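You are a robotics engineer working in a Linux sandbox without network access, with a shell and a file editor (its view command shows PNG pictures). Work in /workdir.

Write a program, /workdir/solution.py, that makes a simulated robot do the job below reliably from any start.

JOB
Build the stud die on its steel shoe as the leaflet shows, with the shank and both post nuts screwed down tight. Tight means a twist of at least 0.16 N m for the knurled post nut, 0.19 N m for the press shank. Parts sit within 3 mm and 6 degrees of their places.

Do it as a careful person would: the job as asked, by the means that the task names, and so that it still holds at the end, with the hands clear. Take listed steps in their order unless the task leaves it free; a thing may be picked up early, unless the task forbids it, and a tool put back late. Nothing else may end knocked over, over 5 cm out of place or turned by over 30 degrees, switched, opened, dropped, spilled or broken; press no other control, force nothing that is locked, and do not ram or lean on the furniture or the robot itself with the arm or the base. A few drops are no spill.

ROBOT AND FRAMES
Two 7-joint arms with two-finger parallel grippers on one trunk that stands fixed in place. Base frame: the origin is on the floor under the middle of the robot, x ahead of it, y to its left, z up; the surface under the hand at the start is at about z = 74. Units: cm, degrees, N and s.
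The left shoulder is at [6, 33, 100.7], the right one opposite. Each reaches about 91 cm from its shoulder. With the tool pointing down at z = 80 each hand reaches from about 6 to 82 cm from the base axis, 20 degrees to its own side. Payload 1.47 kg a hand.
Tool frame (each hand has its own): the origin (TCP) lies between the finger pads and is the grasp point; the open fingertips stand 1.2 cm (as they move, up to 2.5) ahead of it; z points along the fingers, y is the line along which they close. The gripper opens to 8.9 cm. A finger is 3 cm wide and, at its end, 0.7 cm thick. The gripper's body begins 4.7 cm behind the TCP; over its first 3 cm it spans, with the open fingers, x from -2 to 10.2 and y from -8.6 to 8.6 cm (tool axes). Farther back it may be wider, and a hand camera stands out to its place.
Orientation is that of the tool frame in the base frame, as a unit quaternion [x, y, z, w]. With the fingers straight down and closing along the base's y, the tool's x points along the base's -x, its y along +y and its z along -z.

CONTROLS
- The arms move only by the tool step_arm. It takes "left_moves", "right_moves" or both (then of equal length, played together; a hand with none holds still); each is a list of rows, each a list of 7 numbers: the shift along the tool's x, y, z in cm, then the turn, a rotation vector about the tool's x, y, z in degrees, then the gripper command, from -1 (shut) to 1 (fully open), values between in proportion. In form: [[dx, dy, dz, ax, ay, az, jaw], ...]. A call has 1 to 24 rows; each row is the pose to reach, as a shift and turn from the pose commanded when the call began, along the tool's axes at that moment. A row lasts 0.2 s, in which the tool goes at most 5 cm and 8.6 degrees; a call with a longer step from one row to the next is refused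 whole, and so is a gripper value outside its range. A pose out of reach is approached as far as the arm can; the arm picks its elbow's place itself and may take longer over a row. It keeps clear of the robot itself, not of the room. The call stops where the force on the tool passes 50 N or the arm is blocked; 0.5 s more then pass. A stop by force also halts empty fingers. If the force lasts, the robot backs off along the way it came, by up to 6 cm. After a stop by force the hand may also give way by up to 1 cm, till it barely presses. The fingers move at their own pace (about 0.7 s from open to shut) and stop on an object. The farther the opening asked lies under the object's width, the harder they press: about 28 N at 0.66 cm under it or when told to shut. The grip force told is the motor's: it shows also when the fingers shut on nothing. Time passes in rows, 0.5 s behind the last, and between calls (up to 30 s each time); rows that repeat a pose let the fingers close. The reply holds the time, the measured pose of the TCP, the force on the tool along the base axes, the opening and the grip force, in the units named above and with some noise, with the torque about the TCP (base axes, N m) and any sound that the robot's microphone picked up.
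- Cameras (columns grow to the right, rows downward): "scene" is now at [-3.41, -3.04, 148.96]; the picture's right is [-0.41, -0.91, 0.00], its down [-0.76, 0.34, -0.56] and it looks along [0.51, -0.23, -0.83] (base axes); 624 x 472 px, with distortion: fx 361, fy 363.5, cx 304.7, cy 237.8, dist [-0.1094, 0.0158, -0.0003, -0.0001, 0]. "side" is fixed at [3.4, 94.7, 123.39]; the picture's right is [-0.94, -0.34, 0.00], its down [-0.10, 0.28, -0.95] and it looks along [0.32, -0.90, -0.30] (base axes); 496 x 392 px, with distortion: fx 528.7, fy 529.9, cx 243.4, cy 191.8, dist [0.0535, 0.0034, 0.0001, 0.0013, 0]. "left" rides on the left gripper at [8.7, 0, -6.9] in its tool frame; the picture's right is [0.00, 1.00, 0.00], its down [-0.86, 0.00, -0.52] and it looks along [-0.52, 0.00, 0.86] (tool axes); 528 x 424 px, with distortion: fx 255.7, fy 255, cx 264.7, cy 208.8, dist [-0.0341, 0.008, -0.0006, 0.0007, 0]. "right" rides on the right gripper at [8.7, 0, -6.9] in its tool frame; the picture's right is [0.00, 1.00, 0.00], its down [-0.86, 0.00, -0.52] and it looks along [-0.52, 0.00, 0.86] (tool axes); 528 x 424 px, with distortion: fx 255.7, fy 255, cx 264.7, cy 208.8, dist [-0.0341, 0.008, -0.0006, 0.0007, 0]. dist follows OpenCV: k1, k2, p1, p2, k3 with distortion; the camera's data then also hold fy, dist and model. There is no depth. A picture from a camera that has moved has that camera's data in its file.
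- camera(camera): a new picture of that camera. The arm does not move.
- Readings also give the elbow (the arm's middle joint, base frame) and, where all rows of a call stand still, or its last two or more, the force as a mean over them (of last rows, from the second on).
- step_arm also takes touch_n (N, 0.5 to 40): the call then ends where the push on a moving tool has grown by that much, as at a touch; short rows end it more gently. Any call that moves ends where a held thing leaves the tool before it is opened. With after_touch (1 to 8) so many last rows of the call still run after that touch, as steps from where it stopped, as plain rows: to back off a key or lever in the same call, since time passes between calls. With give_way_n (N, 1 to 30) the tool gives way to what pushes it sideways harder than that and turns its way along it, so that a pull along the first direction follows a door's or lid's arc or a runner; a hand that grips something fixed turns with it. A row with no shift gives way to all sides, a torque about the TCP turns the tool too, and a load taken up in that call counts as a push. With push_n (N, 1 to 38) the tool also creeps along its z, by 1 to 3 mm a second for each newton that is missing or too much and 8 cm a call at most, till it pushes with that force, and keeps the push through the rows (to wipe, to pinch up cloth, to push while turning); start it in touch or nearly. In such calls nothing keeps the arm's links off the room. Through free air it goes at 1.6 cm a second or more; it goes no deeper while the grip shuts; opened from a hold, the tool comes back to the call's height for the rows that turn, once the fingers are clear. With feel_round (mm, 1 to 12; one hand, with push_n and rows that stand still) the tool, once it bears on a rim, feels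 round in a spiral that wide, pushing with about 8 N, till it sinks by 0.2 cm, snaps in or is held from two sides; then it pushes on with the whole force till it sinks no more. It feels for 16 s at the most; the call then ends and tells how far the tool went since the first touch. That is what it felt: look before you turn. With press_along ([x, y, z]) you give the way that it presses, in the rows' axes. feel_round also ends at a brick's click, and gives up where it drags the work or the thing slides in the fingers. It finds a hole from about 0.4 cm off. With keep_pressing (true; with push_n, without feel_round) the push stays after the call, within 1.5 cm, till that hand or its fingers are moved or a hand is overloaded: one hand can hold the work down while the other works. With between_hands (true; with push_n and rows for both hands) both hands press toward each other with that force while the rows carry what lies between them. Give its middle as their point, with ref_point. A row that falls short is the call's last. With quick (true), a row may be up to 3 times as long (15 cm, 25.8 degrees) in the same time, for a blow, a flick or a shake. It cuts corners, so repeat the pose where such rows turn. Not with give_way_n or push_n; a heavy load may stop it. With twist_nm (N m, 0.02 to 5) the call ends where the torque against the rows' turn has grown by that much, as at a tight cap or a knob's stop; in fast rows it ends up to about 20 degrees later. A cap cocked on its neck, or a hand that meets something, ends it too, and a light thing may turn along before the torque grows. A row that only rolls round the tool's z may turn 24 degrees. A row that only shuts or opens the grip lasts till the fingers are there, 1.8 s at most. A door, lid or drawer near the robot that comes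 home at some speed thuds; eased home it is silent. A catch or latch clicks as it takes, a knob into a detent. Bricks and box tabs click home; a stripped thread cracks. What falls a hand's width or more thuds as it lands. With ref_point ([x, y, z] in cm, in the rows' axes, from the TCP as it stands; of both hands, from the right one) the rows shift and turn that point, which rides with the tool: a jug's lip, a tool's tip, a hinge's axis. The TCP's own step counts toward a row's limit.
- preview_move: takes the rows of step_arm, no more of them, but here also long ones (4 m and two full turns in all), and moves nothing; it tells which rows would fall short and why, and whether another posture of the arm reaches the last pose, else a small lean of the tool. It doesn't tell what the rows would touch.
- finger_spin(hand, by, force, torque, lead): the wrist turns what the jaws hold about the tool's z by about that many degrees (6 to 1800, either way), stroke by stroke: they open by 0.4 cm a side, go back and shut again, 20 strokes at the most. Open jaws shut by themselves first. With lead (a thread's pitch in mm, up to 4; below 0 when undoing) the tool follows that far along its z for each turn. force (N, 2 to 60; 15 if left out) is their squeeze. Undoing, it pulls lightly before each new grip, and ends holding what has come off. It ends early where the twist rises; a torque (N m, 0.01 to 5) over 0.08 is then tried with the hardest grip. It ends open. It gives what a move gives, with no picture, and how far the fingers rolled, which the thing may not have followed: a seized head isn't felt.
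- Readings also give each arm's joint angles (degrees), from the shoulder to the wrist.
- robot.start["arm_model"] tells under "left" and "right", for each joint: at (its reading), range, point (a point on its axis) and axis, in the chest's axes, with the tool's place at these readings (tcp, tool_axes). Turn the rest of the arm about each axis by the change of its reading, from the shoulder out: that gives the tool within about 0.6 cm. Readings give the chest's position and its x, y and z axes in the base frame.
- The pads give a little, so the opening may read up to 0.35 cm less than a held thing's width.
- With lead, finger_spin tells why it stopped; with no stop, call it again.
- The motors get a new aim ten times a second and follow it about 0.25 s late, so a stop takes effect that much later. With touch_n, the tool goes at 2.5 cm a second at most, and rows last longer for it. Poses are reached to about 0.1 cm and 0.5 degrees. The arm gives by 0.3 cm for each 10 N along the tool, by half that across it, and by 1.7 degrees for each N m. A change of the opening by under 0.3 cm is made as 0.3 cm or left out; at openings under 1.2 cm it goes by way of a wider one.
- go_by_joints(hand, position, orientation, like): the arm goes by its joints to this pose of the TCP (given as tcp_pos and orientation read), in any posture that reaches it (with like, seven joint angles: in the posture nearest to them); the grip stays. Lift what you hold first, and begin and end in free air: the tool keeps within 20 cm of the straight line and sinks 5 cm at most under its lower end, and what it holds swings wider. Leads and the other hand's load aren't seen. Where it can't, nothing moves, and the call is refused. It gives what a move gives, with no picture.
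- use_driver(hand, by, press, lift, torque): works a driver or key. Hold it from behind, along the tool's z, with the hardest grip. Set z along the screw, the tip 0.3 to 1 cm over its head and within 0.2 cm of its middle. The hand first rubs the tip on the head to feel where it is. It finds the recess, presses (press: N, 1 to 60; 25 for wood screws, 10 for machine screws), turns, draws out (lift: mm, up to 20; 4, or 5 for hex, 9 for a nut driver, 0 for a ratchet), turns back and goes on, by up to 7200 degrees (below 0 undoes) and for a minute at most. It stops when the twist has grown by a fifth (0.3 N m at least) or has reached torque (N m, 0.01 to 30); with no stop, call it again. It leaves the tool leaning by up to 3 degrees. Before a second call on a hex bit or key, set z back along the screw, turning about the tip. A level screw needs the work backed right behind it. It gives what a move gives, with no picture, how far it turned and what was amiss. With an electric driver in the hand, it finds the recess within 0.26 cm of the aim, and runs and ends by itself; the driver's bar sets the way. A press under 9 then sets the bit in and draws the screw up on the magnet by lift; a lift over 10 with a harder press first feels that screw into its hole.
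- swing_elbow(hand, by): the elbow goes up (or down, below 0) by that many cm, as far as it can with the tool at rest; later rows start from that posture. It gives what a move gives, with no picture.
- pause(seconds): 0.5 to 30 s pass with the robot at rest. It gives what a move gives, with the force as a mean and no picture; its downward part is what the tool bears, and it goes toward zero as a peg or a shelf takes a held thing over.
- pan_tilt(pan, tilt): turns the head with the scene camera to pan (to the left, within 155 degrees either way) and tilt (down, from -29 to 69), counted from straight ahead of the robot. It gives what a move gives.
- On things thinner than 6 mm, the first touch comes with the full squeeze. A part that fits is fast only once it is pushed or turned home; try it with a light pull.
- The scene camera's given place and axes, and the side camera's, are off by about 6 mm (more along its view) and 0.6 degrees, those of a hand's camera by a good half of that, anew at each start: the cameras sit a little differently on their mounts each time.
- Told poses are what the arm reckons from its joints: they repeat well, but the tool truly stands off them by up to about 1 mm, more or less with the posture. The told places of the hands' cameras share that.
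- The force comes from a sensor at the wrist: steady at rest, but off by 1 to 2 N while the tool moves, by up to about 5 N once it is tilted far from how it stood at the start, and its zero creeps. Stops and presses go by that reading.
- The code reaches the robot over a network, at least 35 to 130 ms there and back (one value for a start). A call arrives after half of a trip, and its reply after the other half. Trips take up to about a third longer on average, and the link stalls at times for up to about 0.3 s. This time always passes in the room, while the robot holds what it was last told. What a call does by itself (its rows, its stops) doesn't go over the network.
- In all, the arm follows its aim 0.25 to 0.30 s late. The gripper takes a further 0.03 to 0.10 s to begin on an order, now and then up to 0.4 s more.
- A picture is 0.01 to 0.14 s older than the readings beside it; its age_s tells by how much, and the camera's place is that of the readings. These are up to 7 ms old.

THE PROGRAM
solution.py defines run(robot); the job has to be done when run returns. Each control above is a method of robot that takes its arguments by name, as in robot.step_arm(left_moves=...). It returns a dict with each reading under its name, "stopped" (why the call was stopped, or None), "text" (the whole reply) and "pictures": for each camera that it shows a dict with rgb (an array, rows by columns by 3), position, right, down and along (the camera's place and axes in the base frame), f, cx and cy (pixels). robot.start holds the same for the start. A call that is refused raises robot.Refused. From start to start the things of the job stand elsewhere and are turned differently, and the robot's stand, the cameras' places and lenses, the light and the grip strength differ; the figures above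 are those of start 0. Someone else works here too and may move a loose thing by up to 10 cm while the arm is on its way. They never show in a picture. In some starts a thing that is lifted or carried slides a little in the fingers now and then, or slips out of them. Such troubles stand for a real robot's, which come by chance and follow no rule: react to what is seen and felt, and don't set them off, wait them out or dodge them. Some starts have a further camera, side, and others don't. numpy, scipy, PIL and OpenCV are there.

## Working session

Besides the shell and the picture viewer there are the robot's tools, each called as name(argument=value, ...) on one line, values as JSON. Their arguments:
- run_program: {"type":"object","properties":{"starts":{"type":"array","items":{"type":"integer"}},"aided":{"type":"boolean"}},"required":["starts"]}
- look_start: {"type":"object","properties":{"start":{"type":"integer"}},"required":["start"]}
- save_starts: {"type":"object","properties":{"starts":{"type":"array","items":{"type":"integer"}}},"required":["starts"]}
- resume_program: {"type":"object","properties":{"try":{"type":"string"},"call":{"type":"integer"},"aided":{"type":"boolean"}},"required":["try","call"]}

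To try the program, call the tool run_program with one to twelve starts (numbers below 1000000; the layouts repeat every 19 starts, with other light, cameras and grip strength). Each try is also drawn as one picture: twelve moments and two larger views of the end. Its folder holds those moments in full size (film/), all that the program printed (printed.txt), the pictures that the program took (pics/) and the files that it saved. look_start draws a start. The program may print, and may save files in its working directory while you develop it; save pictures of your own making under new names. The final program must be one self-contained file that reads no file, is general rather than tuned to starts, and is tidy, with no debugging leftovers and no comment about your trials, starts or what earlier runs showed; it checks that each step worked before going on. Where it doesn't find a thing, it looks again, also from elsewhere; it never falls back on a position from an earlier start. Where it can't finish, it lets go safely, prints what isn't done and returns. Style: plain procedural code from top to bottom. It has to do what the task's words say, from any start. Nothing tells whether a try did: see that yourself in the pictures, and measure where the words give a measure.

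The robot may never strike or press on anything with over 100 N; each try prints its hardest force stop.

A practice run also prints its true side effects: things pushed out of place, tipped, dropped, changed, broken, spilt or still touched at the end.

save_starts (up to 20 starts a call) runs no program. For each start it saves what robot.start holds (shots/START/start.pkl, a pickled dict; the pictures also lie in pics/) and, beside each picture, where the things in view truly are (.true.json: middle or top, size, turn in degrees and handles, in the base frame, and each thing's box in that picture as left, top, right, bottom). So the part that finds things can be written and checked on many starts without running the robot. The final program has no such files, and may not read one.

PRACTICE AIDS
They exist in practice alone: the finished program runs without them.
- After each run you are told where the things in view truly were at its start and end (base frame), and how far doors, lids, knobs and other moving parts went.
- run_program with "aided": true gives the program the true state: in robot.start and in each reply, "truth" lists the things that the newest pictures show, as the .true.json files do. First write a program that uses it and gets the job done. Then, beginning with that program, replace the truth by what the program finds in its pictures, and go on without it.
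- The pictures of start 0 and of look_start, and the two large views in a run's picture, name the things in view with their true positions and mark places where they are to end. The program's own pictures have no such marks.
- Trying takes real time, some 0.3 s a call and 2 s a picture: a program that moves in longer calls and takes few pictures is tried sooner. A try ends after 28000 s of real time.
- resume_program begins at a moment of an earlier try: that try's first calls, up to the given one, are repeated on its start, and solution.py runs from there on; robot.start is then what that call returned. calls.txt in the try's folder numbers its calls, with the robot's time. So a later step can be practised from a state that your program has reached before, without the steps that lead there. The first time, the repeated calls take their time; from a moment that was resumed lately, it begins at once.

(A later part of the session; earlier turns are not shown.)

View /workdir/runs/026_start121/film.png

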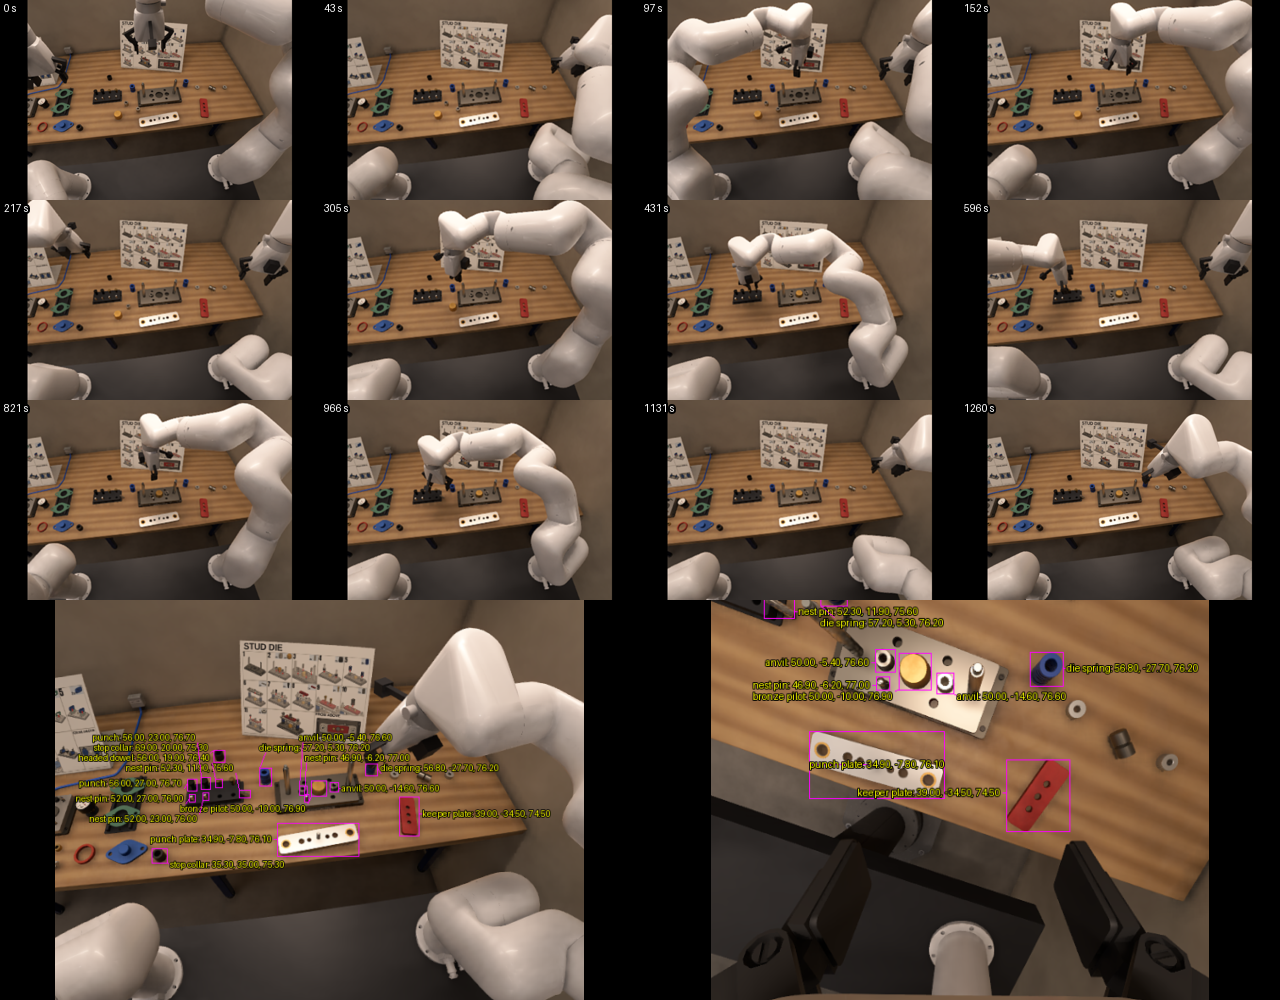

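```bash
cd /workdir; wc -l src/*.py; cat src/e_handle.py
```

```text
  274 src/a_base.py
  204 src/b_see.py
  145 src/c_shapes.py
  442 src/d_survey.py
  645 src/e_handle.py
 1710 total
# ---------------------------------------------------------------- planning

HOVER = 7.0
TILTS = (0, 10, 20, 30)
ODD_TILTS = (-30, -15, 45)
STANDING_UP_TILT = 50
LAYING_DOWN_TILT = -40
GRABBING_TURNS = ((0, 90), (20, 160, 65, 115), (35, 145, 10, 170))
THREAD_PITCH = 0.15
THREAD_LENGTH = 0.92
TIGHT = 0.3
MOVES_PER_SEAT = 40


def toppled(part):
    """How far a part's axis is from upright."""
    return 90.0 - LYING[part.kind].slope if part.lying else 0.0


def foot_of(part):
    """The middle of the face that a part stands on, or would stand on."""
    if not part.lying:
        return part.position
    shape = SHAPES[part.kind]
    raised = shape.width / 2 - 0.77 * shape.height * np.cos(np.radians(toppled(part)))
    return part.position + raised * UP - shape.height / 2 * heading(part.yaw)


def grip_on(part, tilt, shift=0.0, sense=1):
    """How a tool with this tilt takes a part, with the pads' middle shifted along the tool's yaw.

    A lying part has its top toward the yaw (sense 1) or away from it (-1). In the result, offset is
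    the part's foot in the tool frame, and lean is the tool's tilt at which the part is upright.
    """
    shape, axes = part.shape, tool_axes(0, tilt)
    corner = 1.6 * abs(np.sin(np.radians(tilt)))
    if part.lying:
        below = min(foot_of(part)[2] - part.position[2] - 0.2, 1.0)
        from_foot = np.clip(0.55 * shape.height, shape.height - 1.9, shape.height - 0.9)
        tips = np.array([sense * from_foot + shift, 0, corner - below])
    elif tilt == LAYING_DOWN_TILT:
        tips = np.array([min(shape.width / 2 - 1.45, 0.0) + max(1.9 - shape.height, 0.0), 0, 0.2 + corner])
    else:
        tips = np.array([shift, 0, max(shape.height - shape.depth, 0.2 + corner)])
    return Record(part=part, tilt=tilt, shift=shift, sense=sense, lean=tilt - sense * toppled(part), twist=0.0,
                  offset=np.array([0, 0, fingertip(shape.width)]) - axes.T @ tips)


def best_yaw(job, maps, hand, foot, offset, tilt, yaws, points, headroom):
    """The cheapest (cost, yaw) at which the hand can have a part's foot here and headroom above.

    It costs to turn the wrist far, to bend it backward or to have it before the trunk, and to try the same again.
    """
    best = np.inf, 0.0
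    for yaw in yaws:
        axes = tool_axes(yaw, tilt)
        position = foot - axes @ offset
        turn = abs(wrist_turn(hand, position, yaw))
        if turn < 150 and all(reaches(hand, position + lift * UP, yaw, tilt) for lift in (0, headroom)):
            backward, inward = tilt * np.cos(np.radians(turn)), MIRROR[hand] * bearing(hand, position - 26.9 * axes[:, 2])
            strain = 0.6 * (turn / 150) ** 2 + 0.1 * max(backward - 15, 0) + 0.2 * max(inward - 55, 0)
            tries = sum(np.linalg.norm(place - position) < 0.7 and abs(wrap(angle - yaw)) < 25 for place, angle in job.tried)
            best = min(best, (crowding(job, maps, points, position, axes) + strain + 1.5 * tries, float(yaw)))
    return best


def yaws_for(shape, yaw):
    return np.arange(0, 360, 10.0) if shape.round else (yaw, yaw + 180.0)


def ways_with(job, grips):
    """The ways of picking a part up with any of these grips, by either hand, cheapest first."""
    maps, ways = obstacles(job, grips[0].part), []
    for grip in grips:
        part, shape = grip.part, grip.part.shape
        yaws = (part.yaw + 90 * (1 - grip.sense),) if part.lying else yaws_for(shape, part.yaw)
        awkward = 0.08 * abs(grip.tilt) + abs(grip.shift) + part.askew * 1.5 * (shape.height - shape.depth)
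        for tightness, gap in enumerate((2.4, 1.3, 0.7) if part.askew else (1.3, 0.7)):
            points = gripper_points(shape.width + gap, not part.perched)
            for hand in HANDS:
                cost, yaw = best_yaw(job, maps, hand, foot_of(part), grip.offset, grip.tilt, yaws, points, HOVER)
                if cost < np.inf:
                    cost += awkward + tightness + 0.6 * (hand == "left")
                    ways.append(Record(cost=cost, hand=hand, yaw=yaw, gap=gap, grip=grip))
    return sorted(ways, key=lambda way: way.cost)


def ways_to_take(job, part):
    """The ways of picking a part up as it stands or lies; awkward grips are tried where it is hemmed in.

    A tilted tool is not shifted so that the lower corner of its pads would miss a small part.
    """
    senses = (1, -1) if part.lying else (1,)
    ways = ways_with(job, [grip_on(part, tilt, 0.0, sense) for tilt, sense in product(TILTS, senses)])
    if not ways or ways[0].cost > 3.0:
        shifts = (0.0, 0.9, -0.9) if part.shape.round else (0.0, 1.5, -1.5, 3.0, -3.0)
        ways = ways_with(job, [grip_on(part, tilt, shift, sense) for tilt, shift, sense in product(TILTS + ODD_TILTS, shifts, senses)
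                               if tilt * shift <= 0 or not part.shape.round])
    return ways


def ways_to_grab(job, part, turns):
    """The ways of getting hold of a part just to shift it: as a plain block, low down, with the tool at these turns to it."""
    looks, grips = part.looks, []
    floor = max(part.position[2] - 0.8, TABLE)
    height = part.position[2] + looks.height - floor
    for turn in turns:
        cos, sin = (1, 0) if looks.round else np.abs(heading(turn)[:2])
        length, width = looks.length * cos + looks.width * sin, looks.length * sin + looks.width * cos
        across = cos > sin and not looks.round
        play = min(0.7 + length / 2, 3.0) if across else 1.35
        for depth in np.arange(height - 0.2, 0.5 * looks.height if part.lying and across else 0.5, -0.35) if width < 6.0 else ():
            block = variant(part, shape=Record(length=length, width=width, height=height, depth=depth, round=False),
                            position=at_height(part.position, floor), yaw=part.yaw + turn, turn=turn, lying=False, askew=True)
            grips += [grip_on(block, tilt, shift) for tilt, shift in product((0, 15, 30, -15), np.linspace(-play, play, 9))
                      if tilt * shift <= 0]
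    return ways_with(job, grips) if grips else []


def base_of(job, seat, hand):
    """The thing that a seat belongs to, as this hand reckons its place."""
    if seat.base in SHAPES:
        return next(other.part for other in job.seats if other.kind == seat.base)
    return job.shoe_for[hand]


def tips_over_foot(grip, tilt):
    """How far the lowest corner of the fingers is above the held part's foot, with the tool at this tilt."""
    axes = tool_axes(0, tilt)
    return axes[2, 2] * fingertip(grip.part.shape.width) - 1.6 * abs(axes[2, 0]) - (axes @ grip.offset)[2]


def lowest_foot(seat, grip):
    """How low the part's foot can be taken before the fingers, or the palm on a post, would touch."""
    floor = TABLE + {"punch": 10.8, "headed dowel": 12.8}.get(seat.kind, 2.5)
    lowest = max(seat.foot, floor + 0.12 - tips_over_foot(grip, grip.lean))
    tcp_over_foot = -(tool_axes(0, grip.lean) @ grip.offset)[2]
    return max(lowest, TABLE + POST_TOP - 4.15 - tcp_over_foot) if seat.base == "posts" else lowest


def way_to_seat(job, seat, hand, grip):
    """The cheapest (cost, yaw) for putting a part that is held like this on its seat."""
    shape, base = SHAPES[seat.kind], base_of(job, seat, hand)
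    steepest = 0 if seat.kind in SCREWED else 20 if shape.round else 30
    if not 0 <= grip.lean <= steepest or shape.round and grip.shift:
        return np.inf, 0.0
    foot = own_point(base, seat.along, seat.across, lowest_foot(seat, grip))
    return best_yaw(job, obstacles(job, grip.part), hand, foot, grip.offset, grip.lean, yaws_for(shape, base.yaw),
                    gripper_points(shape.width + 0.7), seat.mouth + 2.0 - foot[2])


def free_spots(job, part, near):
    """Places on the table with room round them and well away from its edge, the best first."""
    clear = (obstacles(job, part)[-1] < TABLE + 0.1).astype(np.uint8)
    room = (cv2.distanceTransform(clear, cv2.DIST_L2, 5) * MAP_CELL - part.looks.length / 2)[::10, ::10]
    x, y = (coordinate[::10, ::10] for coordinate in map_places(job))
    good = (room > 2.5) & (x > job.front + 5.0) & (y > job.wall + 12.0)
    spots = np.column_stack([x[good], y[good], np.full(good.sum(), TABLE)])
    costs = np.hypot(x - near[0], y - near[1]) - 5.0 * np.minimum(room, 6.0) - 2.0 * np.minimum(x - job.front, 12.0)
    return [spot for spot in spots[np.argsort(costs[good])] if 30 < distance(spot, SHOULDER["right"]) < 63]


def once_released(put):
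    """What is known of a part that is let go where it has been put."""
    origin = put.origin
    lying = origin.lying if put.askew else put.lying
    posture = "lying" if lying else "inverted" if origin.inverted else "standing"
    return loose(put.kind, Record(position=put.position, yaw=put.yaw - put.turn, score=0.5), posture,
                 stray=True, read=origin.read, unsettled=put.askew or not (lying or origin.read))


def way_to_table(job, hand, grip, lying):
    """Where a part that is held like this can be stood, or laid, and best so that the right hand can go on with it.

    Gives the part as it would be there and the tool's position, yaw and tilt, or None.
    """
    part, best = grip.part, (np.inf, None)
    maps, points = obstacles(job, part), gripper_points(part.shape.width + 2.4)
    for spot, turn in product(free_spots(job, part, (part.position + job.shoe.position) / 2)[:200],
                              (0, 30, -30, 60, -60, 90, -90, 120, -120)):
        yaw = bearing(hand, spot) - 180.0 - turn
        put = variant(part, position=spot, yaw=yaw + 90 * (1 - grip.sense), lying=lying)
        tilt, after, foot = grip.lean + grip.sense * toppled(put), once_released(put), foot_of(put)
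        foot = at_height(foot, max(foot[2], TABLE + 0.15 - tips_over_foot(grip, tilt)))
        cost = best_yaw(job, maps, hand, foot, grip.offset, tilt, [yaw], points, HOVER)[0]
        if cost < best[0]:
            later = grip_on(after, STANDING_UP_TILT if after.lying else LAYING_DOWN_TILT * after.inverted)
            later_yaws = [after.yaw] if after.lying else yaws_for(after.shape, after.yaw)
            cost = max(cost, min(best_yaw(job, maps, "right", foot_of(after), later.offset, later.tilt, later_yaws, points, HOVER)[0], 2.0))
            if cost < best[0]:
                best = cost, (after, foot - tool_axes(yaw, tilt) @ grip.offset, yaw, tilt)
        if best[0] < 0.5:
            break
    return best[1]


# ---------------------------------------------------------------- handling

def feel_toward(job, hand, position, yaw, tilt, force, stride=0.2):
    """Moves the tool slowly to a position, or until something pushes against it; tells whether it did."""
    poses = straight_path(job, hand, position, yaw, tilt, stride)
    return follow(job, hand, poses + poses[-1:], touch_n=force)


def set_jaws(job, hand, opening):
    job.opening[hand] = opening
    follow(job, hand, [job.aim[hand]] * 3)


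def lift(job, hand, by):
    position, axes = job.aim[hand]
    glide(job, hand, position + by * UP, *attitude(axes), 2.0)


def check_held(job, hand):
    grip, opening = job.held, opening_of(job, hand)
    if opening < 0.6 or abs(opening - grip.width) > 0.35 and not grip.part.askew:
        raise Trouble("the %s is not in the fingers as it was taken" % grip.part.kind)


def measure(views, thing, edges, spread, reaches=(3, 2, 1.5)):
    """Refines a standing thing's place and yaw by its edges; gives the share of them that is seen."""
    def model(numbers, view):
        return placed(edges, at_height(numbers, thing.position[2]), turned([0, 0, numbers[2]])), None

    numbers, support = fit_edges(views, model, [*thing.position[:2], thing.yaw], [spread, spread, 6 * spread], reaches)
    if support > 0.35:
        thing.position, thing.yaw = at_height(numbers, thing.position[2]), numbers[2]
    return support


def sight(view, part, span):
    """Looks for a part within span of where it should be; gives the find with its score."""
    shape = part.looks
    yaws = (0.0,) if shape.round else part.yaw + np.arange(-12, 12.1, 1.5)
    found = search([view], shape, part.position, span, part.position[2], yaws, 0.06)[0]
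    found.support = 1.0 if part.lying else measure([view], found, shape.edges, 0.1)
    return found


def face_shade(view, centre, first, second):
    """How much darker than its rim the middle of a round end face is; first and second lie in the face."""
    shades = []
    for radii in ((0.1, 0.2, 0.3), (0.75, 0.85, 0.95)):
        circle = np.vstack([ring(0, 0, 0, radius, 24) for radius in radii])
        shades.append(np.median(shades_at(view, centre + circle[:, :1] * first + circle[:, 1:2] * second)))
    return shades[1] - shades[0]


def read_ends(job, part, ways):
    """Looks at one end of the lying shank and turns its yaw so that it points from the bored foot to the top."""
    way = min(ways, key=lambda way: way.cost + 0.1 * way.grip.tilt)
    approach(job, way, 3.5)
    view = confirm_place(job, way)
    part.yaw += 90 * (1 - way.grip.sense)
    shade = face_shade(view, foot_of(part), heading(part.yaw + 90), UP)
    view.tag = "end", Record(**vars(part))  # DEV
    print("  end shade", round(shade, 2))  # DEV
    part.yaw, part.read = part.yaw + 180.0 * (shade < 0.3), True


def let_down(job, part, message):
    """Strikes off a part that could not be had where it was taken to be, and gives the trouble that this is."""
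    strike_off(job, part)
    job.letdowns.append(part.position)
    return Trouble("the %s %s" % (part.kind, message))


def approach(job, way, height):
    """Brings the open fingers to a height over their grip."""
    grip = way.grip
    call_on(job, way.hand)
    job.opening[way.hand] = grip.part.shape.width + way.gap
    travel(job, way.hand, foot_of(grip.part) - tool_axes(way.yaw, grip.tilt) @ grip.offset + height * UP, way.yaw, grip.tilt)


def confirm_place(job, way):
    """Corrects the place of the part below the fingers by a picture, which it gives."""
    part, view = way.grip.part, look(job, way.hand)
    found = sight(view, part, 0.6 if part.lying else 1.6 if part.looks.round else 3.0)
    print("  sight", part.kind, way.hand, way.grip.tilt, way.grip.shift, round(way.yaw), round(way.cost, 1), round(found.score, 2), round(found.support, 2), np.round(found.position - part.position, 2)[:2], round(found.yaw - part.yaw, 1))  # DEV
    view.tag = "sight", Record(**vars(part)), found  # DEV
    if found.score < min(0.45, (0.5 if part.lying else 0.6) * part.score) or distance(found.position, part.position) > 0.9:
        raise let_down(job, part, "is not where it was")
    if not part.looks.round:
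        way.yaw += found.yaw - part.yaw
    part.position, part.yaw = found.position, found.yaw
    return view


def close_on(job, way):
    """Looks at a part from close by and grips it."""
    hand, grip, part = way.hand, way.grip, way.grip.part
    job.tried.append((foot_of(part) - tool_axes(way.yaw, grip.tilt) @ grip.offset, way.yaw))
< truncated lines 301-348 >
... model(np.zeros(5), 0)[0]  # DEV
    if support > (0.3 if numbers[2] < -0.2 else 0.4):
        grip.offset, grip.twist = grip.offset + level @ numbers[:3], numbers[4]
        if abs(numbers[3]) > 2.5:
            grip.lean -= numbers[3]
            if grip.part.kind in SCREWED:
                raise Trouble("the %s sits askew in the fingers" % grip.part.kind)


def let_go(job, hand, gap=0.7):
    set_jaws(job, hand, opening_of(job, hand) + gap)
    job.held = None


def put_on_table(job, hand, after, position, yaw, tilt):
    """Stands or lays the held part on a free spot, where it will be listed as after."""
    askew = job.held.part.askew
    travel(job, hand, position + (3.5 if askew else 2.5) * UP, yaw, tilt)
    touched = feel_toward(job, hand, position - (1.4 if askew else 0.6) * UP, yaw, tilt, 2.5)
    print("  put", after.kind, "lying" * after.lying, touched, np.round(position), round(yaw), tilt, np.round(tcp(job, hand) - position, 2))  # DEV
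    let_go(job, hand, 2.4 if askew else 1.3)
    job.parts.append(after)
    lift(job, hand, HOVER)


def force_on(job, hand):
    """The force on the tool at rest."""
    follow(job, hand, [job.aim[hand]] * 3, touch_n=40)
    return np.array(job.reading[hand + "_mean force"])


def ease_in(job, hand, home, lowest, yaw):
    """Lowers the held part, yielding to the chamfers that it meets; gives how far over home it got.

    home is the tool's position with the part at home, and lowest how far over that the tool has to stay.
    """
    lean, unloaded, height = job.held.lean, force_on(job, hand), np.inf
    for force in (3.0, 5.0, 6.0, 7.0, 8.0, 8.0, 8.0):
        feel_toward(job, hand, home + (lowest if lowest > 0 else -0.3) * UP, yaw, lean, force, 0.12 if height > 2.0 else 0.25)
        before, height = height, tcp(job, hand)[2] - home[2]
        if height < lowest + 0.15 or job.held.part.kind in SCREWED:
            print("  in", round(height, 2), np.round(tcp(job, hand) - home, 2)[:2])  # DEV
            break
        push = force_on(job, hand) - unloaded
        sideways = np.linalg.norm(push[:2])
        print("  lower", round(height, 2), np.round(tcp(job, hand) - home, 2)[:2], np.round(push, 1))  # DEV
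        if before - height < 0.04 and sideways < 0.8:
            break
        if sideways > 0.4:
            home = home + at_height(0.07 * push / sideways, 0)
            follow(job, hand, [(at_height(home, job.aim[hand][0][2]), job.aim[hand][1])] * 2, touch_n=10)
    return height


def feel_home(job, hand, seat, base, yaw):
    """Puts the held part into or onto its seat; where it stops short, it is measured anew and tried again nearby."""
    grip, foot, mouth = job.held, own_point(base, seat.along, seat.across, seat.foot), seat.mouth - seat.foot
    for attempt, (ahead, aside) in enumerate(((0, 0), (0, 0), (0.2, 0), (-0.2, 0), (0, 0.2), (0, -0.2), (0.4, 0), (-0.4, 0))):
        home = foot + ahead * heading(yaw) + aside * heading(yaw + 90) - tool_axes(yaw, grip.lean) @ grip.offset
        lowest = lowest_foot(seat, grip) - seat.foot
        glide(job, hand, home + (mouth + 0.9) * UP, yaw, grip.lean, 1.5)
        check_held(job, hand)
        height = ease_in(job, hand, home, lowest, yaw)
        if seat.kind in SCREWED or height < max(lowest + 0.3, 0.75 * bool(attempt)):
            return
        lift(job, hand, mouth + 2.0 - height)
        measure_held(job, look(job, hand))
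    raise Trouble("the %s does not go home" % seat.kind)


def screw_down(job, hand, seat):
    """Turns the part that stands on its thread till it is tight, and keeps the fingers at their full depth on it."""
    shape, to_go = SHAPES[seat.kind], THREAD_LENGTH
    for angle in (360, 720, 720, 720, 720, 720):
        command(job, "finger_spin", hand=hand, by=angle, force=15, torque=TIGHT, lead=10 * THREAD_PITCH)
        print("  spin", job.reading["stopped"], job.reading["fingers rolled"], tcp(job, hand), job.reading[hand + "_ft_force"])  # DEV
        job.held, job.opening[hand], job.aim[hand] = None, opening_of(job, hand), read_pose(job, hand)
        seat.fast = "rose to the torque" in str(job.reading["stopped"])
        if seat.fast:
            return
        to_go = max(to_go - THREAD_PITCH * job.reading["fingers rolled"] / 360, 0.0)
        position, axes = job.aim[hand]
        z = seat.foot + to_go + shape.height - shape.depth + fingertip(shape.width)
        if position[2] > z + 0.3:
            feel_toward(job, hand, at_height(position, z), attitude(axes)[0], 0, 4.0)
    seat.spun_idle = True
    raise Trouble("the %s did not get tight" % seat.kind)


def at_home(job, seat, hand):
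    """A seat's part as this hand should see it once it is home."""
    base = base_of(job, seat, hand)
    return loose(seat.kind, Record(position=own_point(base, seat.along, seat.across, seat.foot), yaw=base.yaw, score=1.0))


def check_seat(job, hand, seat):
    """Takes the open fingers up and off a part, and looks whether it is at its seat."""
    lift(job, hand, max(6.0, TABLE + POST_TOP + 3.0 - tcp(job, hand)[2] if seat.base == "posts" else 0))
    part, view = at_home(job, seat, hand), look(job, hand)
    found = sight(view, part, 0.8)
    view.tag = "check", Record(**vars(part)), found  # DEV
    print("  check", round(found.score, 2), round(found.support, 2), np.round((found.position - part.position) @ view.axes, 2)[:2], round(found.yaw - part.yaw, 1))  # DEV
    if found.score < 0.42 or not fill_seat(seat, part, found):
        raise Trouble("the %s is not seen at its seat" % seat.kind)


def fill_seat(seat, part, found):
    """Counts a seat as filled if what was found there is where its part belongs; tells whether it is."""
    is_round, proud = part.shape.round, found.position[2] - seat.foot
    if (seat.fast and distance(found.position, part.position) < 0.3 and proud < (0.5 if seat.kind in SCREWED else 0.3)
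            and (is_round or abs(found.yaw - part.yaw) < 2.0)):
        if not is_round:
            part.position, part.yaw = at_height(found.position, seat.foot), found.yaw
        seat.part = part
    return seat.part is not None


def inspect_seat(job, seat):
    """Looks at a seat from all round and tells whether a part stands there; if it is not home, it is listed as perched.

    A nut that has just been spun without getting tight is taken to be upside down.
    """
    part = at_home(job, seat, job.working)
    views = look_round(job, job.working, at_height(part.position, max(TABLE + 19.0, seat.mouth + max(part.shape.height, 2.0) + 6.0)))
    yaws = (0.0,) if part.shape.round else part.yaw + np.arange(-20, 21, 2.0)
    found = max((search(views, part.shape, part.position, 0.6, z, yaws)[0] for z in np.arange(seat.foot, seat.mouth + 0.3, 0.25)),
                key=lambda found: found.score)
    found = loose(seat.kind, found, "inverted" if seat.spun_idle and seat.kind == "post nut" else "standing", perched=True)
    seat.spun_idle = False
    support = fit_standing(views, found)
    print("  inspect", seat.kind, round(found.score, 2), round(support, 2), np.round(found.position - part.position, 2), round(found.yaw - part.yaw, 1))  # DEV
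    upright_there = found.score > 0.45 and support > 0.41 and distance(found.position, part.position) < 0.35
    if not (upright_there or seat.base == "posts" and found.score > 0.5):
        return False
    if not fill_seat(seat, part, found):
        job.parts.append(found)
    return True


def fit_part(job, hand, seat, yaw):
    """Carries the held part to its seat, puts it home and looks whether it is there."""
    grip, base, shape = job.held, base_of(job, seat, hand), SHAPES[seat.kind]
    seat.visited, hover = True, own_point(base, seat.along, seat.across, seat.mouth + 2.0)
    travel(job, hand, hover - tool_axes(yaw, grip.lean) @ grip.offset, yaw, grip.lean)
    check_held(job, hand)
    view = look(job, hand)
    measure_held(job, view)
    if seat.base != "posts":
        blank_out([view], (box_round(shape) @ tool_axes(0, grip.lean) + grip.offset) @ view.axes.T + view.position)
        base = Record(position=base.position, yaw=base.yaw)
        support = measure([view], base, SHAPES[seat.base].edges if seat.base in SHAPES else POCKETS, 0.04)
        print("  base", np.round((base.position - base_of(job, seat, hand).position) @ view.axes, 2)[:2], round(base.yaw - base_of(job, seat, hand).yaw, 2), round(support, 2))  # DEV
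    if not shape.round:
        yaw += wrap(2 * (base.yaw - yaw - grip.twist)) / 2
    feel_home(job, hand, seat, base, yaw)
    if seat.kind in SCREWED:
        screw_down(job, hand, seat)
    else:
        let_go(job, hand)
    check_seat(job, hand, seat)


def best_direct_way(job, seat, ways):
    """Of the ways to take a part, the cheapest that also gets it to its seat: (cost, way, yaw at the seat)."""
    options, endings = [(np.inf, None, 0.0)], {}
    for way in ways:
        key = way.hand, way.grip.tilt, way.grip.shift
        if key not in endings and way.cost < min(option[0] for option in options):
            endings[key] = way_to_seat(job, seat, way.hand, way.grip)
            options.append((way.cost + endings[key][0], way, endings[key][1]))
    return min(options, key=lambda option: option[0])


def move_on_table(job, ways, lying):
    """Moves a part to a free spot by the first of these ways that allows it; tells whether one did."""
    for way in ways[:6]:
        place = way_to_table(job, way.hand, way.grip, lying)
        if place:
            take(job, way)
            put_on_table(job, way.hand, *place)
            return True
    return False


def go_on_with(job, seat, part):
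    """Takes a part of known posture home, or turns or moves it so that it can go there; tells whether there was a way."""
    if part.perched and seat.kind in SCREWED and not part.inverted:
        for way in ways_with(job, [grip_on(part, 0)])[:1]:
            close_on(job, way)
            screw_down(job, way.hand, seat)
            check_seat(job, way.hand, seat)
            return True
    others = [] if part.perched or part.stray else [other for other in job.parts if other.kind == part.kind and other is not part]
    ways = sorted((way for each in [part] + others for way in ways_to_take(job, each)), key=lambda way: way.cost)
    if part.lying:
        if ways and part.kind == "shank" and not part.read:
            read_ends(job, part, ways)
            return True
        ends = [part] if part.read else [part, variant(part, yaw=part.yaw + 180.0)]
        turning = ways_with(job, [grip_on(end, STANDING_UP_TILT) for end in ends])
    elif part.inverted:
        turning = ways_with(job, [grip_on(part, LAYING_DOWN_TILT)])
    else:
        turning, (cost, way, yaw) = [], best_direct_way(job, seat, ways)
        if cost < np.inf:
            take(job, way)
            fit_part(job, way.hand, seat, yaw)
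            return True
    return move_on_table(job, [way for way in turning if way.cost < 5.0], part.inverted) or move_on_table(job, ways, part.lying)


def search_further(job, kind):
    """Searches the table anew, also from other places, till a part of a kind is found."""
    for shift in ((0, 0, 0), (4, -8, 0), (-4, 8, 0)):
        survey_again(job, shift)
        if any(part.kind == kind for part in job.parts):
            return
    raise Hopeless("no %s was found" % kind)


def advance(job, seat):
    """Makes one move toward filling a seat. The first is to picture the die, so that what falls on it can be told later."""
    part = max((part for part in job.parts if part.kind == seat.kind), key=lambda part: (part.perched, part.stray), default=None)
    if not job.die_views:
        job.die_views = look_round(job, job.working, at_height(job.shoe.position, TABLE + 24.0))
    elif not part:
        search_further(job, seat.kind)
    elif part.unsettled:
        strike_off(job, part)
        part = identify(job, [part.kind], part.position, np.zeros(job.ground.shape))
        if not part.sure:
            raise Trouble("the %s has not stayed as it was put" % part.kind)
        job.parts.append(part)
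    elif part.askew or not go_on_with(job, seat, part):
        if not any(move_on_table(job, ways_to_grab(job, part, turns), False) for turns in GRABBING_TURNS):
            raise let_down(job, part, "cannot be reached")


def free_hand(job):
    """Puts what the working hand still holds on the table, and takes the hand up; tells whether it held something."""
    hand, grip = job.working, job.held
    laden = grip is not None and opening_of(job, hand) > 0.6
    if laden:
        place = way_to_table(job, hand, grip, grip.part.lying) or (grip.part.origin, *grip.pose)
        put_on_table(job, hand, *place)
    job.held = None
    rise(job, hand, tcp(job, hand)[2] + 4.0)
    rise(job, hand, HIGH)
    return laden


def recover(job, seat):
    """Frees the hand after a trouble and finds out where the parts are now."""
    if not free_hand(job):
        job.parts = [part for part in job.parts if not part.perched]
        if not (seat.visited and inspect_seat(job, seat)):
            survey_again(job)


def fill(job, seat):
    """Fills a seat move by move; each trouble is followed by a recovery."""
    job.die_views, job.struck_off, job.tried, job.letdowns, step = [], [], [], [], advance
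    for _ in range(MOVES_PER_SEAT):
        try:
            step(job, seat)
            step = advance
        except Trouble as trouble:
            print("%s; looking again" % trouble)
            print("TROUBLE at call", len(job.robot.log) - 1, job.reading["time"], tcp(job, job.working), opening_of(job, job.working))  # DEV
            step = recover
        if seat.part:
            return
    raise Hopeless("the %s could not be fitted" % seat.kind)


def build(job):
    job.shoe, views = find_shoe(job), []
    for hand in HANDS:
        calibrate(job, hand)
        views += sweep(job, hand)
    job.shoe = job.shoe_for["right"]
    survey(job, views)
    if "HOOK" in globals(): return HOOK(job)  # DEV
    for seat in job.seats:
        print(seat.kind, job.reading["time"], "call", len(job.robot.log) - 1)  # DEV
        fill(job, seat)
    park(job, job.working)


def run(robot):
    job = Record(robot=robot, reading=robot.start, working="right", held=None, seats=leaflet_steps(), parts=[], wall=-np.inf,
                 shoe_for={}, opening={hand: OPEN for hand in HANDS}, mount={hand: np.zeros(6) for hand in HANDS},
                 wood={hand: np.log([0.7, 0.5, 0.3]) for hand in HANDS})
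    job.aim = {hand: read_pose(job, hand) for hand in HANDS}
    globals()["JOB"] = job  # DEV
    np.set_printoptions(suppress=True, linewidth=200)  # DEV
    try:
        build(job)
    except (Trouble, Hopeless) as trouble:
        print("Stopping: %s." % trouble)
        with suppress(Trouble):
            free_hand(job)
    undone = [seat.kind for seat in job.seats if not seat.part]
    print("Not fitted: %s." % ", ".join(undone) if undone else "The die is built, and the shank and both nuts are tight.")
```

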